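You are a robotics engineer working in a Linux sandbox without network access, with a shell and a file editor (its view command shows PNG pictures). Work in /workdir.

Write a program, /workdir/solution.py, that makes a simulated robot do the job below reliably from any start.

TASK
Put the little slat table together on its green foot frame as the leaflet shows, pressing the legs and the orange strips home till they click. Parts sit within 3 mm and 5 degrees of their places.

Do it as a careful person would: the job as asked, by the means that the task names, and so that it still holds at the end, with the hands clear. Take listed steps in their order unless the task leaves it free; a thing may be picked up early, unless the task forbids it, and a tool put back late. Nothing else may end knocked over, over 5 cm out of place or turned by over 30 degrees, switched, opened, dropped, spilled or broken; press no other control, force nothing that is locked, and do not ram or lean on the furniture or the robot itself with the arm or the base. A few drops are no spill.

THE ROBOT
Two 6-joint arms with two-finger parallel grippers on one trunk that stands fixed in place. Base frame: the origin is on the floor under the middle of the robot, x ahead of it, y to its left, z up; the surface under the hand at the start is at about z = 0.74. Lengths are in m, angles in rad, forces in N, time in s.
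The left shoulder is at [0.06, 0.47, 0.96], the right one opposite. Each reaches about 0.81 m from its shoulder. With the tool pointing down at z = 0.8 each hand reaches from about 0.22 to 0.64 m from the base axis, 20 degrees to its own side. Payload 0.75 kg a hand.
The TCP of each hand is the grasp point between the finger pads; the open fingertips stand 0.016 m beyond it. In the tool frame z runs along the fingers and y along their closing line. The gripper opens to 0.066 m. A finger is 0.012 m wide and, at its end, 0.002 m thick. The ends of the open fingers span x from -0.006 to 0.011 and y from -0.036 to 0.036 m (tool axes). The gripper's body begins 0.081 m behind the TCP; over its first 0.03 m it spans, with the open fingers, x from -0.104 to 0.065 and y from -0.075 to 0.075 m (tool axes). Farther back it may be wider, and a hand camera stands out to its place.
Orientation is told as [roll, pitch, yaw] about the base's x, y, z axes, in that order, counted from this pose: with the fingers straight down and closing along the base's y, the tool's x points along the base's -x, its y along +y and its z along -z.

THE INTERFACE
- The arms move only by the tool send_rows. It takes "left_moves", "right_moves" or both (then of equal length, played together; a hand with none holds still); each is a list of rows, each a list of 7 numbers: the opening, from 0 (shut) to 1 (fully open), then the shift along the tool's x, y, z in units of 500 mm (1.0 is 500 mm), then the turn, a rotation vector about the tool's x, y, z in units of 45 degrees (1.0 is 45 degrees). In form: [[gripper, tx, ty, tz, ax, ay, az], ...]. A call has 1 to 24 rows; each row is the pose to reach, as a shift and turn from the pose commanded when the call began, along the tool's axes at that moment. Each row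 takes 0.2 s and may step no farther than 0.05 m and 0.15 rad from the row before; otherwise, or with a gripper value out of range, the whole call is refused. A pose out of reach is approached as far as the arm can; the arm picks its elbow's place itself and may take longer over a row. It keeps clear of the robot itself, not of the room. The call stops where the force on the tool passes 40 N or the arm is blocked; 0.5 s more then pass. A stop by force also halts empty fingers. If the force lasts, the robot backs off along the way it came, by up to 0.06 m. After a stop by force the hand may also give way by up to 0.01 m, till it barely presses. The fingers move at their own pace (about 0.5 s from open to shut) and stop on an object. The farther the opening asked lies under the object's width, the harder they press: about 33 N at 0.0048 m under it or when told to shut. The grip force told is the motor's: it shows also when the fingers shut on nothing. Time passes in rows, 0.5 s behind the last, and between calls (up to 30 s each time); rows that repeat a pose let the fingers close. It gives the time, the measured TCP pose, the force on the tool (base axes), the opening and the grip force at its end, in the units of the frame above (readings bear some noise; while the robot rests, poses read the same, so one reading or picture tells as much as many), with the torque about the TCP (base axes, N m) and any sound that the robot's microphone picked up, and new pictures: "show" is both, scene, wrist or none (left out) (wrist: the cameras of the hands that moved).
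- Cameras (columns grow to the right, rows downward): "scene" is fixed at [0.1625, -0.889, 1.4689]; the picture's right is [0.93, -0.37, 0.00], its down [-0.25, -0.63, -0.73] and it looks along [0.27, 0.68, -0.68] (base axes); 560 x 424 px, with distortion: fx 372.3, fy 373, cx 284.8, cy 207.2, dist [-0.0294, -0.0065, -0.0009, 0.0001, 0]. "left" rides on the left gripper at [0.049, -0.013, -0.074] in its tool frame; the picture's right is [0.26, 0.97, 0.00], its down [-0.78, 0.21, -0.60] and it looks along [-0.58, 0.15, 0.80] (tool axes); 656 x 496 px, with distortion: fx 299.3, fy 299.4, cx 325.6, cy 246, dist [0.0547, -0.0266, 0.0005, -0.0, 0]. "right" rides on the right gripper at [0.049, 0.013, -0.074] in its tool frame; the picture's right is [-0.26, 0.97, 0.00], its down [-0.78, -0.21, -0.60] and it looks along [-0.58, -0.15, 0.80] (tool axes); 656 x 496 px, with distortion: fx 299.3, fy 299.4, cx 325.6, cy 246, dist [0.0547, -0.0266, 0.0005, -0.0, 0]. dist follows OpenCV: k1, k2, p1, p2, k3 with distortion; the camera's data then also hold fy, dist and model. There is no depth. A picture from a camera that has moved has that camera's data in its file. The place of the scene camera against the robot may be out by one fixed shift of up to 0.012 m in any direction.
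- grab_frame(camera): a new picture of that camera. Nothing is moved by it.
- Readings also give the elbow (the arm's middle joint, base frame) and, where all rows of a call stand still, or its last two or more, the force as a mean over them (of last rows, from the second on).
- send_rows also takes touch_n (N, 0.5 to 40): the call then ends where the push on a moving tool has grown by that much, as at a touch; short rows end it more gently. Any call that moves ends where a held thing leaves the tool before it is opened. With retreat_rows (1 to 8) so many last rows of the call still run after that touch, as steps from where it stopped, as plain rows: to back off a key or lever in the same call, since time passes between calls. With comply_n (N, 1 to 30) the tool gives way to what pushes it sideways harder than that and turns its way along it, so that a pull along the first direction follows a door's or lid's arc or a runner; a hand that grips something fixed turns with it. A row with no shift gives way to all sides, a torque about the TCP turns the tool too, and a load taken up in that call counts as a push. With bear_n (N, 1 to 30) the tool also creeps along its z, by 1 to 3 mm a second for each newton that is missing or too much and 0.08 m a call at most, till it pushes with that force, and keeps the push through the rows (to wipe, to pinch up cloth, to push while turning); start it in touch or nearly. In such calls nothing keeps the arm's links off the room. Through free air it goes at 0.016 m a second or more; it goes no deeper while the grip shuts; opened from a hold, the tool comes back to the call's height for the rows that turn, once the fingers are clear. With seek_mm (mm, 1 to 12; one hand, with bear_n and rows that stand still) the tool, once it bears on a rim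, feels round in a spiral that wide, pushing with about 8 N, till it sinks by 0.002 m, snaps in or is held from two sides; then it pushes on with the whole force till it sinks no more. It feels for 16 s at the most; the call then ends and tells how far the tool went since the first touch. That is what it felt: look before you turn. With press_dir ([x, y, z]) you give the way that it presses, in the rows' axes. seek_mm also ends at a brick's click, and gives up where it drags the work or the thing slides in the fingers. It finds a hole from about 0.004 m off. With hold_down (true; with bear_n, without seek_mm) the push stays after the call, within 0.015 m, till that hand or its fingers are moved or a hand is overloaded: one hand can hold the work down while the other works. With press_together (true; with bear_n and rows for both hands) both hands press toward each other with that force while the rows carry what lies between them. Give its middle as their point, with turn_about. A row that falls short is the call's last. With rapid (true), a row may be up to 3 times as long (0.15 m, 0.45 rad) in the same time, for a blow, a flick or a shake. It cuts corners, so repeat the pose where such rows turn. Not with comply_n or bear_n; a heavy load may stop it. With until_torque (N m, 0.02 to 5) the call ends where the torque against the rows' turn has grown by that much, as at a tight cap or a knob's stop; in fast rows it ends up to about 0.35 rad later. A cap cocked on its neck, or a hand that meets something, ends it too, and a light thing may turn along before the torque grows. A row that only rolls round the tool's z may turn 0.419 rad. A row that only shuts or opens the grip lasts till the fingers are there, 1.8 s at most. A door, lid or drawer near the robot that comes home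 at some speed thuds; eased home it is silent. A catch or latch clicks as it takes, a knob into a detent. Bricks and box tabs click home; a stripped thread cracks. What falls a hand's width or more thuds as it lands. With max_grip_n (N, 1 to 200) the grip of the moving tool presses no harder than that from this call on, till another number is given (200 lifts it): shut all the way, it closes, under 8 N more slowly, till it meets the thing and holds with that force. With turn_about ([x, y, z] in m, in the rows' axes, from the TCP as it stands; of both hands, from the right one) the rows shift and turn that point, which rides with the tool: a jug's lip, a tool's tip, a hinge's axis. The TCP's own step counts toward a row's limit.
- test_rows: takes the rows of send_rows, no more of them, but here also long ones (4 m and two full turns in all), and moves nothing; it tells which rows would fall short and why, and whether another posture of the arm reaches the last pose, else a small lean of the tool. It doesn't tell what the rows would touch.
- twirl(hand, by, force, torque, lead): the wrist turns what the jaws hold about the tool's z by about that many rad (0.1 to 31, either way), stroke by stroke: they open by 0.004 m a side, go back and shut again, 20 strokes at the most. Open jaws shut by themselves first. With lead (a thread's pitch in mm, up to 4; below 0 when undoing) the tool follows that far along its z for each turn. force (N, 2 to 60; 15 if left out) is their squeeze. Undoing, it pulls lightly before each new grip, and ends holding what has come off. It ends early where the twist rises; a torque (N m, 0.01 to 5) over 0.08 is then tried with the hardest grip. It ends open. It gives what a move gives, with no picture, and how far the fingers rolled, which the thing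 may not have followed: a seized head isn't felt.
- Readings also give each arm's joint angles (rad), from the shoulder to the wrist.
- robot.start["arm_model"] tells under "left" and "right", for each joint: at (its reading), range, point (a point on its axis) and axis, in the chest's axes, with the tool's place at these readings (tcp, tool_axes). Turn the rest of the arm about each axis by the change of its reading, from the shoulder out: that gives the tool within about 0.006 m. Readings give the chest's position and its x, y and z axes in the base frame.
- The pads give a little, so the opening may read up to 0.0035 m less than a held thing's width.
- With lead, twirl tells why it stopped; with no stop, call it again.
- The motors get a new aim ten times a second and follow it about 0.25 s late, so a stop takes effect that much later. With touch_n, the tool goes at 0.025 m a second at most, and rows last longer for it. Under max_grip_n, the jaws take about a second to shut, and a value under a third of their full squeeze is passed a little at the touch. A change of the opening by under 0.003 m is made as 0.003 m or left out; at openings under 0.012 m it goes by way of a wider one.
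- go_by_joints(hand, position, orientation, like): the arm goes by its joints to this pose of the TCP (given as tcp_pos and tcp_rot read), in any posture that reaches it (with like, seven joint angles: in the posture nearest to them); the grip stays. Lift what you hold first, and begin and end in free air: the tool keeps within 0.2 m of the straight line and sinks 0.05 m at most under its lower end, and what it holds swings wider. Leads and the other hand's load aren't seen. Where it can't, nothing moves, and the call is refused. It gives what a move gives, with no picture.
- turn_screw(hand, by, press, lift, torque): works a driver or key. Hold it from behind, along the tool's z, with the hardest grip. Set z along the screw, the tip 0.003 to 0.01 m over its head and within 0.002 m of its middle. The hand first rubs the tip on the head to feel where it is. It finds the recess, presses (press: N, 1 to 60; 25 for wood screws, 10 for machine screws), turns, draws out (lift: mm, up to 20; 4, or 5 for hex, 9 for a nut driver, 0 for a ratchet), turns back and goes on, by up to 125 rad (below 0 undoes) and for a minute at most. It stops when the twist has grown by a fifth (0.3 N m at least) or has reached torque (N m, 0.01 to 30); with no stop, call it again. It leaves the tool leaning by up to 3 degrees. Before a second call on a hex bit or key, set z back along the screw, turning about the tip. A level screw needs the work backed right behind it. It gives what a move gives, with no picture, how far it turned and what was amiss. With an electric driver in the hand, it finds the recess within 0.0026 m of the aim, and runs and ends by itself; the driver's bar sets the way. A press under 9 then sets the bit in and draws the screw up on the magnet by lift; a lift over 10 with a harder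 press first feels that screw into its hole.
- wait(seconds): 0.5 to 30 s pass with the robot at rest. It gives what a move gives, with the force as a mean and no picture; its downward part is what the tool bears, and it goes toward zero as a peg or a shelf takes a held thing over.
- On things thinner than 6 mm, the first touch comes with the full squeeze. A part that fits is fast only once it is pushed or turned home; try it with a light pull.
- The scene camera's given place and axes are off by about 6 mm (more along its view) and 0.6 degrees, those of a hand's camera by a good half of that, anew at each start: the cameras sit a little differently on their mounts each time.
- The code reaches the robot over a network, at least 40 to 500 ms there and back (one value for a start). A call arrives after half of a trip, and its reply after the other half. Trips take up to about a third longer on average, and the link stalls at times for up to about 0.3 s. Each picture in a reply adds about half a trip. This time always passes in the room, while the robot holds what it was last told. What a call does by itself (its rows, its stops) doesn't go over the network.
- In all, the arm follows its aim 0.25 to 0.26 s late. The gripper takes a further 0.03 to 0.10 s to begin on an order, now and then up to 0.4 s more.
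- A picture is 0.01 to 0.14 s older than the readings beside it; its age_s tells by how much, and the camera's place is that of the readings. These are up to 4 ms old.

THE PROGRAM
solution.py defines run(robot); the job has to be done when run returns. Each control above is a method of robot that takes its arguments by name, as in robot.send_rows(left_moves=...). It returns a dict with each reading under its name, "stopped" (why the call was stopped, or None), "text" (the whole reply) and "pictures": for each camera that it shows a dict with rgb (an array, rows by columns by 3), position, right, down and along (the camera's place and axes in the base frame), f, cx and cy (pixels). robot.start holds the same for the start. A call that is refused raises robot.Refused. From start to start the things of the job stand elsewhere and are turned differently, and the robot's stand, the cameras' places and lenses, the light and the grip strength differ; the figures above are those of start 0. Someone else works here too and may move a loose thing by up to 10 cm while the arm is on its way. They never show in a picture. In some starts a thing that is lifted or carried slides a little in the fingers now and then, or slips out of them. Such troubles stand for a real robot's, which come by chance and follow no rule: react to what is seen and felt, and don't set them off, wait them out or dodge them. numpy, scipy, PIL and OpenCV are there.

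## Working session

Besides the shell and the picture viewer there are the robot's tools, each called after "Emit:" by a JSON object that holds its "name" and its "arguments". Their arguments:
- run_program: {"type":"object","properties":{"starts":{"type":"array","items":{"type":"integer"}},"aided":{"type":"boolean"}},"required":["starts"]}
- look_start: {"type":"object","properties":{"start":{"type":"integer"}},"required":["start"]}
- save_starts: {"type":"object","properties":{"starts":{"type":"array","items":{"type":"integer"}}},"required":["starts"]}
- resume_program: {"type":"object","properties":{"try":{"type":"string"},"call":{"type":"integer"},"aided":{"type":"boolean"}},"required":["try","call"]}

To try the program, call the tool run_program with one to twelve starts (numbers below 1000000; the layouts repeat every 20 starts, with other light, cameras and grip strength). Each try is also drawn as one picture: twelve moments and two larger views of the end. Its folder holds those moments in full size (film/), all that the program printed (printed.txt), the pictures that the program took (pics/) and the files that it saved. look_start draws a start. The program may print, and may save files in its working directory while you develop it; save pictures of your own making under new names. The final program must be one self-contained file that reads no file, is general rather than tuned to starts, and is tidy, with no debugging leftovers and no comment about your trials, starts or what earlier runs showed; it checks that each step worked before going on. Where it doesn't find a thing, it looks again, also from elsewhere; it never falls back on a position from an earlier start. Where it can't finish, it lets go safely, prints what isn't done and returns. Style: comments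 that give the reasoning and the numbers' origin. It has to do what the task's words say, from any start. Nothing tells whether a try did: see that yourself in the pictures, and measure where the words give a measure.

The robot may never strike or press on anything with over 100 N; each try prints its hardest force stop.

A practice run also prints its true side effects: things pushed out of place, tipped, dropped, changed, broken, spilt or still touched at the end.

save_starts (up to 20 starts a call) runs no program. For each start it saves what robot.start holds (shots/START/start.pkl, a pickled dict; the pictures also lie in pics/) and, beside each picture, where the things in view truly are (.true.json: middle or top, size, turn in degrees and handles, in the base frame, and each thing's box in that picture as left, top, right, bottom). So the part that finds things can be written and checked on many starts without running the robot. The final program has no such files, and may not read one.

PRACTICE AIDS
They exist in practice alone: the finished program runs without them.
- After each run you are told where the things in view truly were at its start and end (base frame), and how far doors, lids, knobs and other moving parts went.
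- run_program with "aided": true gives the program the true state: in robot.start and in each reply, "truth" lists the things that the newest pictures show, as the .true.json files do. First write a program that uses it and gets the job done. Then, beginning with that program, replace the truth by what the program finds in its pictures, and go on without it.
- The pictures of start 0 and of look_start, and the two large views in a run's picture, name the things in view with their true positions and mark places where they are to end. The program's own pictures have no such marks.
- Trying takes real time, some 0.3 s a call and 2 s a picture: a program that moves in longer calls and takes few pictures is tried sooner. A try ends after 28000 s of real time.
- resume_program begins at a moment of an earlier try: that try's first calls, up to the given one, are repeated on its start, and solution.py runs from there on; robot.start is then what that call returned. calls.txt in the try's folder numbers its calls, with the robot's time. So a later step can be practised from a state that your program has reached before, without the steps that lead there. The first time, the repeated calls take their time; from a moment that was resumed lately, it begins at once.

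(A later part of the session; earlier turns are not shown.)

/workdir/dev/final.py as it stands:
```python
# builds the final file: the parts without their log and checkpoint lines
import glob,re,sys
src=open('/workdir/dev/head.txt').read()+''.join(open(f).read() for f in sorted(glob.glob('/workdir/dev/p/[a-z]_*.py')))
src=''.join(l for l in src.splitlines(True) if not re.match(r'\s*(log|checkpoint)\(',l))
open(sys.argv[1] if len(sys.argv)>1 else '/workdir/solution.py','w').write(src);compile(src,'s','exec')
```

View /workdir/v/m.png

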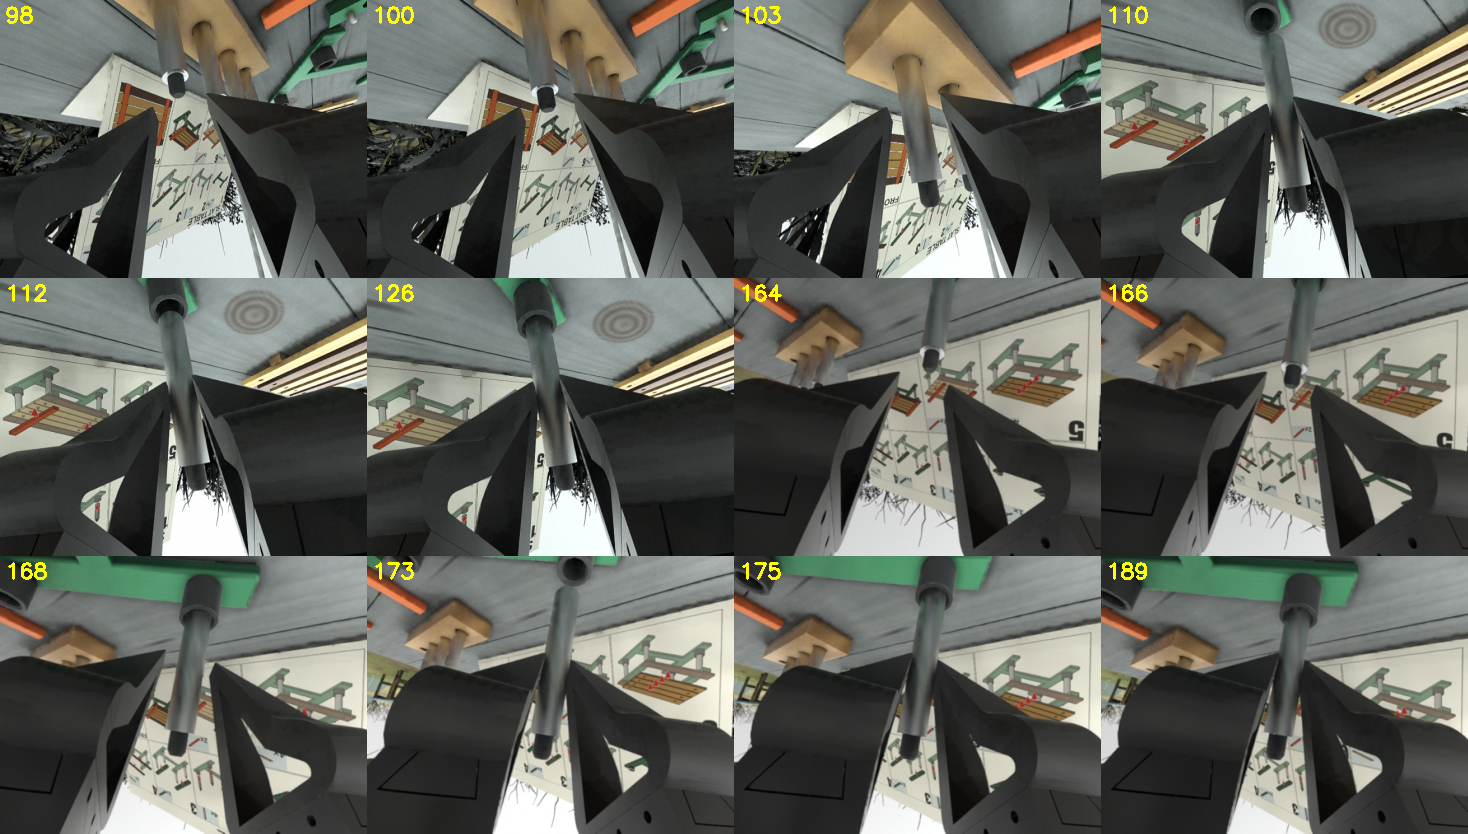

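```bash
cd /workdir; python dev/t_615.py | head -8; python dev/final.py; awk 'length>120' solution.py; diff dev/final_v3.py solution.py; cp solution.py dev/final_v4.py
```

```text
[ 288.  -386.7  740. ] 156.59056878438793
[ 330.4 -224.1  740. ] 6.761245145850353
pad in strip [-57.1   4.2  56.7]
the strip is not where it was
pad in strip [-69.5   4.9  25.6]
the strip is not where it was
pad in strip [-72.1   5.2   5.9]
the strip is not where it was
24c24
< from functools import reduce
---
> from functools import partial, reduce
405a406,411
>     def evidence(self):
>         """Samples found, less what chance would find; crosswise ones count threefold. Unlike the
>         share, this does not gain when a part of the model leaves the picture."""
>         found, count = self.counts()
>         return (found - 0.3 * count) @ [1, 3, 3]
> 
473a480,489
> def fit_bar(picture, model, guess, sigma, reaches, screens=()):
>     """A bar's sides fit wherever it is slid along them, its pegs fit one another's places, and a seam
>     in the table may pass for its end. So the fit is set against rivals that are slid by up to 10 cm."""
>     best = best_fit(picture, model, guess, sigma, reaches, screens)
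>     starts = [best.pose @ at(x * MM) for x in range(-102, 103, 12) if abs(x) > 12]
>     rival = max((fit_model(picture, model, start, sigma, 8, moved(screens, inverse(start) @ guess))
>                  for start in starts), key=Fit.evidence)
>     return rival if rival.evidence() > best.evidence() + 12 else best  # an end that is seen is worth 30
> 
> 
1213c1229,1230
< SLID_ALONG = [(0, 0, z * MM) for z in range(-27, 10, 3) if z]
---
> UP_AND_DOWN = [(0, 0, z * MM) for z in range(-27, 10, 3) if z]
> SLID = 0.025  # a bar that lies farther off along its length needs a new plan
1410,1412c1427,1431
<         fit = best_fit(picture, thing.kind.model, inverse(camera) @ thing.place, sigma, reaches,
<                        moved(others(near, [thing]), inverse(thing.place)), ROUND_ABOUT if thing.kind is LEGS else ())
<         if fit.share() < 0.35 or (thing.kind.span and fit.shares()[:2].min() < 0.15):
---
>         fitter = {LEGS: partial(best_fit, shifts=ROUND_ABOUT), FOOT: best_fit}.get(thing.kind, fit_bar)
>         fit = fitter(picture, thing.kind.model, inverse(camera) @ thing.place, sigma, reaches,
>                      moved(others(near, [thing]), inverse(thing.place)))
>         one_sided = (thing.kind.span or thing is self.frame) and fit.shares()[:2].min() < 0.18
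>         if fit.share() < 0.35 or one_sided or abs((inverse(thing.place) @ camera @ fit.pose)[0, 3]) > SLID:
1608,1609c1627,1629
<         fit = best_fit(picture, moved(kind.model, inverse(pivot)), inverse(arm.eye) @ thing.held @ pivot,
<                        IN_HAND, reaches, shifts=SLID_ALONG if kind is LEGS else ())
---
>         fitter = {LEGS: partial(best_fit, shifts=UP_AND_DOWN), FOOT: best_fit}.get(kind, fit_bar)
>         fit = fitter(picture, moved(kind.model, inverse(pivot)), inverse(arm.eye) @ thing.held @ pivot,
>                      IN_HAND, reaches)
1614c1634,1636
<             thing.held = held
---
>             slid, thing.held = (inverse(thing.held @ pivot) @ held @ pivot)[0, 3], held
>             if abs(slid) > SLID:
>                 raise Trouble(f"the {kind.name} is held at the wrong place")
1701,1702c1723,1724
<         fit = best_fit(picture, kind.model, inverse(camera) @ place, LET_GO, (3, 8, 24),
<                        moved(self.assembly(), inverse(seat)))
---
>         fit = fit_bar(picture, kind.model, inverse(camera) @ place, LET_GO, (3, 8, 24),
>                       moved(self.assembly(), inverse(seat)))
Traceback (most recent call last):
  File "/workdir/dev/t_615.py", line 29, in <module>
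    job.look_at(arm,th,r,s)
    ~~~~~~~~~~~^^^^^^^^^^^^
  File "/workdir/dev/p/g_job.py", line 230, in look_at
    raise Trouble(f"the {thing.kind.name} is not where it was")
sol.Trouble: the strip is not where it was
```

Emit:
{"name": "run_program", "arguments": {"starts": [701,702,704,707,711,712,713,715,716,717,735,748]}}

```text
start 701: the program ran to its end; ended at 760 s after 578 calls; force stops 0; side effects: none; picture: runs/034_start701/film.png
truly, at the start (base frame, m): foot frame middle [0.398, 0.109, 0.757], turned 109.0 degrees; pegged rail middle [0.368, -0.08, 0.754], turned -100.0 degrees; pegged rail middle [0.372, -0.224, 0.754], turned -84.0 degrees; dark slat middle [0.387, 0.499, 0.756], turned -6.0 degrees; pale slat middle [0.392, 0.549, 0.756], turned -6.0 degrees; pale slat middle [0.381, 0.449, 0.756], turned -6.0 degrees; pale slat middle [0.376, 0.4, 0.756], turned -6.0 degrees; pale slat middle [0.365, 0.3, 0.756], turned -6.0 degrees; dark slat middle [0.371, 0.35, 0.756], turned -6.0 degrees; table leg middle [0.587, -0.094, 0.797], turned -100.0 degrees; table leg middle [0.578, -0.143, 0.797], turned -100.0 degrees; table leg middle [0.569, -0.192, 0.797], turned -100.0 degrees; table leg middle [0.56, -0.242, 0.797], turned -100.0 degrees; keeper strip middle [0.384, -0.169, 0.746], turned -90.0 degrees; keeper strip middle [0.419, -0.402, 0.746], turned -6.0 degrees; leg holder middle [0.573, -0.168, 0.753], turned -100.0 degrees
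truly, at the end (base frame, m): foot frame middle [0.389, 0.022, 0.757], turned 152.0 degrees; pegged rail middle [0.473, -0.024, 0.856], turned -28.0 degrees; pegged rail middle [0.306, 0.066, 0.856], turned -28.0 degrees; dark slat middle [0.431, 0.096, 0.861], turned -28.0 degrees; pale slat middle [0.366, -0.024, 0.861], turned -28.0 degrees; pale slat middle [0.413, 0.066, 0.861], turned -28.0 degrees; pale slat middle [0.398, 0.036, 0.861], turned -28.0 degrees; pale slat middle [0.382, 0.006, 0.861], turned -29.0 degrees; dark slat middle [0.349, -0.054, 0.861], turned -28.0 degrees; table leg middle [0.338, 0.127, 0.803], turned -85.0 degrees; table leg middle [0.505, 0.037, 0.803], turned -120.0 degrees; keeper strip middle [0.306, 0.066, 0.872], turned -28.0 degrees; keeper strip middle [0.473, -0.024, 0.871], turned -28.0 degrees; slat rest middle [0.379, 0.424, 0.746], turned -96.0 degrees
Moving the rail: the right arm stopped: stopped in row 8 (right hand): the held thing left the tool; the commanded pose is now the measured one.

start 702: the program ran to its end; ended at 710 s after 544 calls; force stops 0; side effects: none; picture: runs/034_start702/film.png
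truly, at the start (base frame, m): foot frame middle [0.472, -0.014, 0.757], turned 94.0 degrees; pegged rail middle [0.393, -0.429, 0.754], turned -98.0 degrees; pegged rail middle [0.363, -0.327, 0.754], turned -93.0 degrees; dark slat middle [0.37, 0.381, 0.756], turned 6.0 degrees; pale slat middle [0.365, 0.431, 0.756], turned 6.0 degrees; pale slat middle [0.375, 0.331, 0.756], turned 6.0 degrees; pale slat middle [0.38, 0.281, 0.756], turned 6.0 degrees; pale slat middle [0.39, 0.182, 0.756], turned 6.0 degrees; dark slat middle [0.385, 0.232, 0.756], turned 6.0 degrees; table leg middle [0.566, -0.174, 0.797], turned -94.0 degrees; table leg middle [0.563, -0.224, 0.797], turned -94.0 degrees; table leg middle [0.559, -0.274, 0.797], turned -94.0 degrees; table leg middle [0.555, -0.323, 0.797], turned -94.0 degrees; keeper strip middle [0.291, -0.143, 0.746], turned 160.0 degrees; keeper strip middle [0.338, -0.376, 0.746], turned -89.0 degrees; leg holder middle [0.561, -0.249, 0.753], turned -94.0 degrees
truly, at the end (base frame, m): foot frame middle [0.446, -0.017, 0.757], turned 131.0 degrees; pegged rail middle [0.508, -0.089, 0.856], turned -49.0 degrees; pegged rail middle [0.384, 0.055, 0.856], turned -49.0 degrees; dark slat middle [0.511, 0.038, 0.861], turned -49.0 degrees; pale slat middle [0.485, 0.016, 0.861], turned -49.0 degrees; pale slat middle [0.433, -0.029, 0.861], turned -49.0 degrees; pale slat middle [0.406, -0.05, 0.861], turned -49.0 degrees; pale slat middle [0.458, -0.006, 0.861], turned -49.0 degrees; dark slat middle [0.381, -0.073, 0.861], turned -49.0 degrees; table leg middle [0.435, 0.1, 0.803], turned -22.0 degrees; table leg middle [0.457, -0.133, 0.803], turned -80.0 degrees; keeper strip middle [0.384, 0.055, 0.871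], turned 131.0 degrees; keeper strip middle [0.508, -0.089, 0.871], turned -49.0 degrees; slat rest middle [0.377, 0.306, 0.746], turned -84.0 degrees; leg holder middle [0.558, -0.251, 0.753], turned -94.0 degrees
Fitting a pale slat: the left arm stopped: stopped in row 4 (left hand): the held thing left the tool; the commanded pose is now the measured one.

start 704: the program ran to its end; ended at 802 s after 591 calls; force stops 0; side effects: none; picture: runs/034_start704/film.png
truly, at the start (base frame, m): foot frame middle [0.469, -0.09, 0.757], turned -92.0 degrees; pegged rail middle [0.42, -0.258, 0.754], turned -90.0 degrees; pegged rail middle [0.557, -0.565, 0.754], turned 85.0 degrees; dark slat middle [0.414, 0.287, 0.756], turned 11.0 degrees; pale slat middle [0.404, 0.336, 0.756], turned 11.0 degrees; pale slat middle [0.424, 0.237, 0.756], turned 11.0 degrees; pale slat middle [0.433, 0.188, 0.756], turned 11.0 degrees; pale slat middle [0.453, 0.09, 0.756], turned 11.0 degrees; dark slat middle [0.443, 0.139, 0.756], turned 11.0 degrees; table leg middle [0.625, -0.303, 0.797], turned -86.0 degrees; table leg middle [0.629, -0.353, 0.797], turned -86.0 degrees; table leg middle [0.633, -0.402, 0.797], turned -86.0 degrees; table leg middle [0.637, -0.452, 0.797], turned -86.0 degrees; keeper strip middle [0.477, -0.356, 0.746], turned -114.0 degrees; keeper strip middle [0.451, -0.447, 0.746], turned -99.0 degrees; slat rest middle [0.428, 0.213, 0.746], turned -79.0 degrees
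truly, at the end (base frame, m): foot frame middle [0.437, -0.129, 0.757], turned -62.0 degrees; pegged rail middle [0.392, -0.044, 0.856], turned -61.0 degrees; pegged rail middle [0.483, -0.211, 0.856], turned 119.0 degrees; dark slat middle [0.363, -0.168, 0.861], turned -62.0 degrees; pale slat middle [0.393, -0.153, 0.861], turned 119.0 degrees; pale slat middle [0.453, -0.119, 0.861], turned -62.0 degrees; pale slat middle [0.483, -0.103, 0.861], turned -61.0 degrees; pale slat middle [0.422, -0.136, 0.861], turned -62.0 degrees; dark slat middle [0.513, -0.087, 0.861], turned -62.0 degrees; table leg middle [0.423, -0.245, 0.803], turned -76.0 degrees; table leg middle [0.332, -0.078, 0.803], turned -34.0 degrees; table leg middle [0.542, -0.18, 0.803], turned -71.0 degrees; keeper strip middle [0.483, -0.211, 0.871], turned 118.0 degrees; keeper strip middle [0.392, -0.044, 0.871], turned -61.0 degrees; slat rest middle [0.428, 0.213, 0.746], turned -79.0 degrees; leg holder middle [0.626, -0.378, 0.753], turned -85.0 degrees
Moving the rail: the right arm stopped: stopped in row 1 (right hand): the held thing left the tool; the commanded pose is now the measured one.

start 707: the program ran to its end; ended at 873 s after 546 calls; force stops 0; side effects: none; picture: runs/034_start707/film.png
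truly, at the start (base frame, m): foot frame middle [0.435, -0.07, 0.757], turned -90.0 degrees; pegged rail middle [0.347, -0.526, 0.754], turned -44.0 degrees; pegged rail middle [0.325, -0.307, 0.754], turned -122.0 degrees; dark slat middle [0.417, 0.287, 0.756], turned -8.0 degrees; pale slat middle [0.425, 0.336, 0.756], turned -8.0 degrees; pale slat middle [0.41, 0.237, 0.756], turned -8.0 degrees; pale slat middle [0.403, 0.188, 0.756], turned -8.0 degrees; pale slat middle [0.389, 0.089, 0.756], turned -8.0 degrees; dark slat middle [0.396, 0.138, 0.756], turned -8.0 degrees; table leg middle [0.528, -0.287, 0.797], turned -93.0 degrees; table leg middle [0.525, -0.337, 0.797], turned -93.0 degrees; table leg middle [0.522, -0.387, 0.797], turned -93.0 degrees; table leg middle [0.519, -0.437, 0.797], turned -93.0 degrees; keeper strip middle [0.518, -0.209, 0.746], turned 90.0 degrees; keeper strip middle [0.64, -0.429, 0.746], turned -151.0 degrees; leg holder middle [0.524, -0.362, 0.753], turned -93.0 degrees
truly, at the end (base frame, m): foot frame middle [0.38, -0.107, 0.757], turned -59.0 degrees; pegged rail middle [0.332, -0.025, 0.856], turned -59.0 degrees; pegged rail middle [0.429, -0.189, 0.856], turned 121.0 degrees; dark slat middle [0.454, -0.063, 0.861], turned -59.0 degrees; pale slat middle [0.396, -0.099, 0.861], turned -59.0 degrees; pale slat middle [0.425, -0.08, 0.861], turned -59.0 degrees; pale slat middle [0.337, -0.133, 0.861], turned -59.0 degrees; pale slat middle [0.366, -0.115, 0.861], turned -60.0 degrees; dark slat middle [0.307, -0.151, 0.861], turned -60.0 degrees; table leg middle [0.369, -0.223, 0.803], turned -75.0 degrees; table leg middle [0.486, -0.154, 0.803], turned -89.0 degrees; keeper strip middle [0.332,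 -0.025, 0.871], turned 121.0 degrees; keeper strip middle [0.429, -0.189, 0.871], turned -59.0 degrees; leg holder middle [0.522, -0.362, 0.753], turned -93.0 degrees; slat rest middle [0.407, 0.213, 0.746], turned -98.0 degrees

start 711: the program ran to its end; ended at 757 s after 583 calls; force stops 0; side effects: none; picture: runs/034_start711/film.png
truly, at the start (base frame, m): foot frame middle [0.501, 0.023, 0.757], turned 97.0 degrees; pegged rail middle [0.414, -0.173, 0.754], turned 89.0 degrees; pegged rail middle [0.424, -0.29, 0.754], turned -108.0 degrees; dark slat middle [0.569, 0.429, 0.756], turned -3.0 degrees; pale slat middle [0.571, 0.479, 0.756], turned -3.0 degrees; pale slat middle [0.566, 0.379, 0.756], turned -3.0 degrees; pale slat middle [0.563, 0.329, 0.756], turned -3.0 degrees; pale slat middle [0.558, 0.229, 0.756], turned -3.0 degrees; dark slat middle [0.56, 0.279, 0.756], turned -3.0 degrees; table leg middle [0.611, -0.184, 0.797], turned -86.0 degrees; table leg middle [0.614, -0.234, 0.797], turned -86.0 degrees; table leg middle [0.617, -0.283, 0.797], turned -86.0 degrees; table leg middle [0.621, -0.333, 0.797], turned -86.0 degrees; keeper strip middle [0.451, -0.123, 0.746], turned -89.0 degrees; keeper strip middle [0.446, -0.393, 0.746], turned 83.0 degrees; slat rest middle [0.564, 0.354, 0.746], turned -93.0 degrees
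truly, at the end (base frame, m): foot frame middle [0.47, -0.003, 0.757], turned 151.0 degrees; pegged rail middle [0.553, -0.05, 0.856], turned 151.0 degrees; pegged rail middle [0.387, 0.043, 0.856], turned -30.0 degrees; dark slat middle [0.512, 0.071, 0.861], turned -30.0 degrees; pale slat middle [0.445, -0.049, 0.861], turned -29.0 degrees; pale slat middle [0.478, 0.012, 0.861], turned -29.0 degrees; pale slat middle [0.461, -0.019, 0.861], turned -29.0 degrees; pale slat middle [0.495, 0.041, 0.861], turned -29.0 degrees; dark slat middle [0.428, -0.078, 0.861], turned -29.0 degrees; table leg middle [0.354, -0.016, 0.803], turned -62.0 degrees; table leg middle [0.52, -0.109, 0.803], turned -91.0 degrees; table leg middle [0.421, 0.103, 0.803], turned -73.0 degrees; table leg middle [0.587, 0.01, 0.803], turned -101.0 degrees; keeper strip middle [0.553, -0.05, 0.871], turned -29.0 degrees; keeper strip middle [0.387, 0.043, 0.871], turned 151.0 degrees; slat rest middle [0.564, 0.354, 0.746], turned -93.0 degrees
Moving the foot frame: the left arm stopped: stopped in row 4 (left hand): the held thing left the tool; the commanded pose is now the measured one.
Fitting a rail: the rail is not where it was.
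Fitting a pale slat: the left arm stopped: stopped in row 5 (left hand): the held thing left the tool; the commanded pose is now the measured one.

start 712: the program ran to its end; ended at 674 s after 524 calls; force stops 0; side effects: none; picture: runs/034_start712/film.png
truly, at the start (base frame, m): foot frame middle [0.492, 0.028, 0.757], turned -63.0 degrees; pegged rail middle [0.358, -0.154, 0.754], turned -90.0 degrees; pegged rail middle [0.371, -0.259, 0.754], turned -87.0 degrees; dark slat middle [0.4, 0.417, 0.756], turned -7.0 degrees; pale slat middle [0.406, 0.467, 0.756], turned -7.0 degrees; pale slat middle [0.394, 0.367, 0.756], turned -7.0 degrees; pale slat middle [0.388, 0.318, 0.756], turned -7.0 degrees; pale slat middle [0.376, 0.219, 0.756], turned -7.0 degrees; dark slat middle [0.382, 0.268, 0.756], turned -7.0 degrees; table leg middle [0.559, -0.2, 0.797], turned -97.0 degrees; table leg middle [0.553, -0.249, 0.797], turned -97.0 degrees; table leg middle [0.547, -0.299, 0.797], turned -97.0 degrees; table leg middle [0.541, -0.349, 0.797], turned -97.0 degrees; keeper strip middle [0.335, -0.199, 0.746], turned -88.0 degrees; keeper strip middle [0.428, -0.405, 0.746], turned -20.0 degrees; slat rest middle [0.391, 0.343, 0.746], turned -97.0 degrees
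truly, at the end (base frame, m): foot frame middle [0.403, 0.015, 0.757], turned -31.0 degrees; pegged rail middle [0.485, -0.033, 0.856], turned -30.0 degrees; pegged rail middle [0.322, 0.064, 0.856], turned -30.0 degrees; dark slat middle [0.36, -0.057, 0.861], turned -31.0 degrees; pale slat middle [0.378, -0.029, 0.861], turned -31.0 degrees; pale slat middle [0.412, 0.029, 0.861], turned -31.0 degrees; pale slat middle [0.395, 0.001, 0.861], turned -31.0 degrees; pale slat middle [0.429, 0.06, 0.861], turned -31.0 degrees; dark slat middle [0.447, 0.089, 0.861], turned -31.0 degrees; table leg middle [0.519, 0.025, 0.803], turned -46.0 degrees; table leg middle [0.286, 0.005, 0.803], turned -45.0 degrees; table leg middle [0.355, 0.122, 0.803], turned -79.0 degrees; keeper strip middle [0.322, 0.064, 0.871], turned -31.0 degrees; keeper strip middle [0.485, -0.033, 0.871], turned -30.0 degrees; slat rest middle [0.391, 0.343, 0.746], turned -97.0 degrees; leg holder middle [0.551, -0.275, 0.753], turned -96.0 degrees
Fitting a rail: the right arm stopped: stopped in row 5 (right hand): the held thing left the tool; the commanded pose is now the measured one.

start 713: the program ran to its end; ended at 797 s after 512 calls; force stops 0; side effects: none; picture: runs/034_start713/film.png
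truly, at the start (base frame, m): foot frame middle [0.339, -0.071, 0.757], turned -13.0 degrees; pegged rail middle [0.32, -0.249, 0.754], turned -100.0 degrees; pegged rail middle [0.299, -0.368, 0.754], turned -89.0 degrees; dark slat middle [0.345, 0.351, 0.756], turned 14.0 degrees; pale slat middle [0.333, 0.399, 0.756], turned 14.0 degrees; pale slat middle [0.357, 0.302, 0.756], turned 14.0 degrees; pale slat middle [0.369, 0.254, 0.756], turned 14.0 degrees; pale slat middle [0.393, 0.156, 0.756], turned 14.0 degrees; dark slat middle [0.381, 0.205, 0.756], turned 14.0 degrees; table leg middle [0.527, -0.291, 0.797], turned -91.0 degrees; table leg middle [0.527, -0.341, 0.797], turned -91.0 degrees; table leg middle [0.526, -0.391, 0.797], turned -91.0 degrees; table leg middle [0.526, -0.441, 0.797], turned -91.0 degrees; keeper strip middle [0.278, -0.317, 0.746], turned -91.0 degrees; keeper strip middle [0.267, -0.499, 0.746], turned 166.0 degrees; slat rest middle [0.363, 0.278, 0.746], turned -76.0 degrees
truly, at the end (base frame, m): foot frame middle [0.327, -0.053, 0.757], turned 110.0 degrees; pegged rail middle [0.36, -0.143, 0.856], turned 110.0 degrees; pegged rail middle [0.294, 0.035, 0.856], turned -70.0 degrees; dark slat middle [0.247, -0.083, 0.861], turned -70.0 degrees; pale slat middle [0.31, -0.06, 0.861], turned -70.0 degrees; pale slat middle [0.343, -0.048, 0.861], turned -70.0 degrees; pale slat middle [0.375, -0.036, 0.861], turned -70.0 degrees; pale slat middle [0.278, -0.072, 0.861], turned 110.0 degrees; dark slat middle [0.406, -0.025, 0.861], turned -70.0 degrees; table leg middle [0.296, -0.166, 0.803], turned -51.0 degrees; table leg middle [0.23, 0.012, 0.803], turned -39.0 degrees; keeper strip middle [0.294, 0.035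, 0.871], turned 110.0 degrees; keeper strip middle [0.36, -0.143, 0.871], turned -69.0 degrees; slat rest middle [0.363, 0.278, 0.746], turned -76.0 degrees; leg holder middle [0.524, -0.366, 0.753], turned -90.0 degrees

start 715: the program ran to its end; ended at 342 s after 236 calls; force stops 0; side effects: none; picture: runs/034_start715/film.png
truly, at the start (base frame, m): foot frame middle [0.456, -0.009, 0.757], turned -177.0 degrees; pegged rail middle [0.245, -0.081, 0.754], turned 37.0 degrees; pegged rail middle [0.557, -0.321, 0.754], turned -3.0 degrees; dark slat middle [0.341, 0.371, 0.756], turned 13.0 degrees; pale slat middle [0.329, 0.42, 0.756], turned 13.0 degrees; pale slat middle [0.352, 0.322, 0.756], turned 13.0 degrees; pale slat middle [0.363, 0.273, 0.756], turned 13.0 degrees; pale slat middle [0.385, 0.176, 0.756], turned 13.0 degrees; dark slat middle [0.374, 0.225, 0.756], turned 13.0 degrees; table leg middle [0.488, -0.181, 0.797], turned -88.0 degrees; table leg middle [0.489, -0.231, 0.797], turned -88.0 degrees; table leg middle [0.49, -0.281, 0.797], turned -88.0 degrees; table leg middle [0.492, -0.331, 0.797], turned -88.0 degrees; keeper strip middle [0.323, -0.221, 0.746], turned -83.0 degrees; keeper strip middle [0.281, -0.384, 0.746], turned -113.0 degrees; slat rest middle [0.357, 0.298, 0.746], turned -77.0 degrees
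truly, at the end (base frame, m): foot frame middle [0.429, -0.002, 0.757], turned 130.0 degrees; pegged rail middle [0.308, -0.065, 0.754], turned 36.0 degrees; pegged rail middle [0.368, 0.071, 0.856], turned -50.0 degrees; dark slat middle [0.341, 0.371, 0.756], turned 13.0 degrees; pale slat middle [0.329, 0.42, 0.756], turned 13.0 degrees; pale slat middle [0.352, 0.322, 0.756], turned 13.0 degrees; pale slat middle [0.363, 0.273, 0.756], turned 13.0 degrees; pale slat middle [0.385, 0.176, 0.756], turned 13.0 degrees; dark slat middle [0.374, 0.225, 0.756], turned 13.0 degrees; table leg middle [0.542, -0.032, 0.803], turned -33.0 degrees; table leg middle [0.437, -0.119, 0.803], turned -81.0 degrees; table leg middle [0.316, 0.028, 0.803], turned -65.0 degrees; keeper strip middle [0.323, -0.221, 0.746], turned -83.0 degrees; keeper strip middle [0.281, -0.384, 0.746], turned -113.0 degrees; slat rest middle [0.357, 0.298, 0.746], turned -77.0 degrees; leg holder middle [0.487, -0.257, 0.753], turned -88.0 degrees
Fitting a rail: the rail is not where it was.
Giving up: the rail cannot be brought within reach. Not fitted: 1 x rail, 2 x dark slat, 4 x pale slat, 2 x strip.

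start 716: the program ran to its end; ended at 760 s after 542 calls; force stops 0; side effects: none; picture: runs/034_start716/film.png
truly, at the start (base frame, m): foot frame middle [0.303, -0.068, 0.757], turned 180.0 degrees; pegged rail middle [0.374, -0.213, 0.754], turned -90.0 degrees; pegged rail middle [0.337, -0.318, 0.754], turned -97.0 degrees; dark slat middle [0.365, 0.321, 0.756], turned -11.0 degrees; pale slat middle [0.375, 0.37, 0.756], turned -11.0 degrees; pale slat middle [0.356, 0.272, 0.756], turned -11.0 degrees; pale slat middle [0.346, 0.223, 0.756], turned -11.0 degrees; pale slat middle [0.328, 0.125, 0.756], turned -11.0 degrees; dark slat middle [0.337, 0.174, 0.756], turned -11.0 degrees; table leg middle [0.529, -0.129, 0.797], turned -87.0 degrees; table leg middle [0.532, -0.179, 0.797], turned -87.0 degrees; table leg middle [0.535, -0.229, 0.797], turned -87.0 degrees; table leg middle [0.537, -0.278, 0.797], turned -87.0 degrees; keeper strip middle [0.315, -0.265, 0.746], turned -91.0 degrees; keeper strip middle [0.401, -0.468, 0.746], turned -65.0 degrees; slat rest middle [0.351, 0.247, 0.746], turned -101.0 degrees
truly, at the end (base frame, m): foot frame middle [0.334, -0.07, 0.757], turned -71.0 degrees; pegged rail middle [0.303, 0.019, 0.856], turned -71.0 degrees; pegged rail middle [0.365, -0.16, 0.856], turned -71.0 degrees; dark slat middle [0.415, -0.042, 0.861], turned -71.0 degrees; pale slat middle [0.382, -0.053, 0.861], turned -71.0 degrees; pale slat middle [0.35, -0.064, 0.861], turned -71.0 degrees; pale slat middle [0.319, -0.076, 0.861], turned -71.0 degrees; pale slat middle [0.286, -0.087, 0.861], turned -71.0 degrees; dark slat middle [0.253, -0.099, 0.861], turned -71.0 degrees; table leg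 middle [0.3, -0.182, 0.803], turned -86.0 degrees; table leg middle [0.429, -0.138, 0.803], turned -102.0 degrees; table leg middle [0.238, -0.002, 0.803], turned -41.0 degrees; keeper strip middle [0.365, -0.16, 0.871], turned 109.0 degrees; keeper strip middle [0.303, 0.019, 0.871], turned -71.0 degrees; slat rest middle [0.351, 0.247, 0.746], turned -101.0 degrees; leg holder middle [0.531, -0.205, 0.753], turned -88.0 degrees

start 717: the program ran to its end; ended at 675 s after 521 calls; force stops 0; side effects: none; picture: runs/034_start717/film.png
truly, at the start (base frame, m): foot frame middle [0.412, -0.018, 0.757], turned 20.0 degrees; pegged rail middle [0.288, -0.207, 0.754], turned -101.0 degrees; pegged rail middle [0.3, -0.353, 0.754], turned -97.0 degrees; dark slat middle [0.436, 0.373, 0.756], turned -11.0 degrees; pale slat middle [0.445, 0.422, 0.756], turned -11.0 degrees; pale slat middle [0.427, 0.323, 0.756], turned -11.0 degrees; pale slat middle [0.417, 0.274, 0.756], turned -11.0 degrees; pale slat middle [0.398, 0.176, 0.756], turned -11.0 degrees; dark slat middle [0.408, 0.225, 0.756], turned -11.0 degrees; table leg middle [0.541, -0.211, 0.797], turned -99.0 degrees; table leg middle [0.533, -0.26, 0.797], turned -99.0 degrees; table leg middle [0.525, -0.31, 0.797], turned -99.0 degrees; table leg middle [0.517, -0.359, 0.797], turned -99.0 degrees; keeper strip middle [0.341, -0.274, 0.746], turned -89.0 degrees; keeper strip middle [0.312, -0.471, 0.746], turned 71.0 degrees; slat rest middle [0.422, 0.299, 0.746], turned -101.0 degrees
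truly, at the end (base frame, m): foot frame middle [0.357, -0.015, 0.757], turned -30.0 degrees; pegged rail middle [0.439, -0.064, 0.856], turned -30.0 degrees; pegged rail middle [0.275, 0.031, 0.856], turned -30.0 degrees; dark slat middle [0.315, -0.09, 0.861], turned -30.0 degrees; pale slat middle [0.331, -0.061, 0.861], turned -30.0 degrees; pale slat middle [0.366, -0.001, 0.861], turned -30.0 degrees; pale slat middle [0.348, -0.032, 0.861], turned -30.0 degrees; pale slat middle [0.382, 0.028, 0.861], turned 150.0 degrees; dark slat middle [0.4, 0.058, 0.861], turned -30.0 degrees; table leg middle [0.308, 0.091, 0.803], turned -88.0 degrees; table leg middle [0.473, -0.004, 0.803], turned -90.0 degrees; keeper strip middle [0.439, -0.064, 0.871], turned -30.0 degrees; keeper strip middle [0.275, 0.031, 0.871], turned 150.0 degrees; slat rest middle [0.422, 0.299, 0.746], turned -101.0 degrees; leg holder middle [0.527, -0.286, 0.753], turned -99.0 degrees
Fitting a rail: the rail is not where it was.

start 735: the program ran to its end; ended at 651 s after 511 calls; force stops 0; side effects: none; picture: runs/034_start735/film.png
truly, at the start (base frame, m): foot frame middle [0.456, -0.009, 0.757], turned -177.0 degrees; pegged rail middle [0.245, -0.082, 0.754], turned 37.0 degrees; pegged rail middle [0.557, -0.321, 0.754], turned -3.0 degrees; dark slat middle [0.341, 0.371, 0.756], turned 13.0 degrees; pale slat middle [0.33, 0.42, 0.756], turned 13.0 degrees; pale slat middle [0.352, 0.322, 0.756], turned 13.0 degrees; pale slat middle [0.363, 0.273, 0.756], turned 13.0 degrees; pale slat middle [0.385, 0.176, 0.756], turned 13.0 degrees; dark slat middle [0.374, 0.225, 0.756], turned 13.0 degrees; table leg middle [0.488, -0.181, 0.797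], turned -88.0 degrees; table leg middle [0.489, -0.231, 0.797], turned -88.0 degrees; table leg middle [0.49, -0.281, 0.797], turned -88.0 degrees; table leg middle [0.492, -0.331, 0.797], turned -88.0 degrees; keeper strip middle [0.323, -0.221, 0.746], turned -83.0 degrees; keeper strip middle [0.281, -0.384, 0.746], turned -113.0 degrees; slat rest middle [0.357, 0.298, 0.746], turned -77.0 degrees
truly, at the end (base frame, m): foot frame middle [0.433, 0.003, 0.757], turned 129.0 degrees; pegged rail middle [0.493, -0.07, 0.856], turned -51.0 degrees; pegged rail middle [0.372, 0.076, 0.856], turned -50.0 degrees; dark slat middle [0.498, 0.057, 0.861], turned -50.0 degrees; pale slat middle [0.418, -0.008, 0.861], turned -50.0 degrees; pale slat middle [0.472, 0.036, 0.861], turned -50.0 degrees; pale slat middle [0.393, -0.03, 0.861], turned -50.0 degrees; pale slat middle [0.446, 0.014, 0.861], turned -50.0 degrees; dark slat middle [0.367, -0.051, 0.861], turned -50.0 degrees; table leg middle [0.425, 0.119, 0.803], turned -23.0 degrees; table leg middle [0.546, -0.028, 0.803], turned -39.0 degrees; table leg middle [0.441, -0.114, 0.803], turned -82.0 degrees; keeper strip middle [0.372, 0.076, 0.871], turned -50.0 degrees; keeper strip middle [0.493, -0.07, 0.871], turned 129.0 degrees; slat rest middle [0.357, 0.298, 0.746], turned -77.0 degrees; leg holder middle [0.488, -0.257, 0.753], turned -88.0 degrees

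start 748: the program ran to its end; ended at 652 s after 506 calls; force stops 0; side effects: none; picture: runs/034_start748/film.png
truly, at the start (base frame, m): foot frame middle [0.518, 0.019, 0.757], turned -105.0 degrees; pegged rail middle [0.329, -0.157, 0.754], turned -79.0 degrees; pegged rail middle [0.369, -0.278, 0.754], turned -95.0 degrees; dark slat middle [0.401, 0.401, 0.756], turned 11.0 degrees; pale slat middle [0.392, 0.45, 0.756], turned 11.0 degrees; pale slat middle [0.411, 0.351, 0.756], turned 11.0 degrees; pale slat middle [0.42, 0.302, 0.756], turned 11.0 degrees; pale slat middle [0.439, 0.204, 0.756], turned 11.0 degrees; dark slat middle [0.43, 0.253, 0.756], turned 11.0 degrees; table leg middle [0.563, -0.187, 0.797], turned -97.0 degrees; table leg middle [0.557, -0.237, 0.797], turned -97.0 degrees; table leg middle [0.55, -0.286, 0.797], turned -97.0 degrees; table leg middle [0.544, -0.336, 0.797], turned -97.0 degrees; keeper strip middle [0.39, -0.443, 0.746], turned 82.0 degrees; keeper strip middle [0.377, -0.366, 0.746], turned -92.0 degrees; slat rest middle [0.416, 0.327, 0.746], turned -79.0 degrees
truly, at the end (base frame, m): foot frame middle [0.36, 0.014, 0.757], turned 160.0 degrees; pegged rail middle [0.449, -0.018, 0.856], turned -20.0 degrees; pegged rail middle [0.27, 0.045, 0.856], turned -20.0 degrees; dark slat middle [0.331, -0.067, 0.861], turned -19.0 degrees; pale slat middle [0.342, -0.034, 0.861], turned -20.0 degrees; pale slat middle [0.354, -0.004, 0.861], turned -20.0 degrees; pale slat middle [0.365, 0.03, 0.861], turned -20.0 degrees; pale slat middle [0.377, 0.061, 0.861], turned 160.0 degrees; dark slat middle [0.389, 0.094, 0.861], turned -20.0 degrees; table leg middle [0.472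, 0.046, 0.803], turned -49.0 degrees; table leg middle [0.293, 0.11, 0.803], turned -63.0 degrees; keeper strip middle [0.449, -0.018, 0.871], turned 160.0 degrees; keeper strip middle [0.27, 0.045, 0.871], turned -20.0 degrees; slat rest middle [0.416, 0.327, 0.746], turned -79.0 degrees; leg holder middle [0.553, -0.261, 0.753], turned -97.0 degrees
```

```bash
cd /workdir; ls; ls dev dev/p; cmp solution.py dev/final_v4.py && echo same; wc -l solution.py dev/p/*; ls runs | tail -5; ls runs/034
```

```text
__pycache__
dev
pics
runs
shots
solution.py
start0
v
dev:
a2.py
a2b.py
a3.py
a4.py
a5.py
a6.py
crop.py
dbg.py
dims.py
e1.py
e2.py
e3.py
e4.py
e5.py
e6.py
e7.py
ed.py
ev.py
final.py
final_v1.py
final_v2.py
final_v3.py
final_v4.py
fing.pkl
fing.py
fing2.py
fing3.py
harness.py
head.txt
k1.py
k2.py
kin0.py
lay.py
lib0.py
mk.sh
mm.py
mont.py
off.py
offpics.py
p
p_old1
p_old2
p_old3
p_old4
p_old5
p_old6
plan.sh
plot.py
pm.py
stats.py
t_615.py
t_again.py
t_bar.py
t_bar2.py
t_bar3.py
t_bar4.py
t_bar5.py
t_bar6.py
t_bar7.py
t_bar8.py
t_cue.py
t_cue2.py
t_cue3.py
t_dims.py
t_dims2.py
t_drive.py
t_ends.py
t_ends0.py
t_exp.py
t_eye.py
t_frame.py
t_gain.py
t_gain0.py
t_joint.py
t_kin.py
t_kin2.py
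t_kit.py
t_leg.py
t_move.py
t_multi.py
t_plan.py
t_search.py
t_share.py
t_sits.py
t_strip.py
t_strip0.py
t_survey.py
tr.sh
vis0.py
vis1.py
x1.py
x2.py
x3.py
x4.py
x5.py
x6.py
xa.py
xb.py
xc.py
xd.py
xe.py
xf.py

dev/p:
a_geo.py
b_shapes.py
c_vision.py
d_parts.py
e_arm.py
f_plan.py
g_job.py
h_run.py
same
  1810 solution.py
    95 dev/p/a_geo.py
   147 dev/p/b_shapes.py
   287 dev/p/c_vision.py
    38 dev/p/d_parts.py
   358 dev/p/e_arm.py
   273 dev/p/f_plan.py
   614 dev/p/g_job.py
    12 dev/p/h_run.py
  3634 total
034_start715
034_start716
034_start717
034_start735
034_start748ls: cannot access 'runs/034': No such file or directory
```

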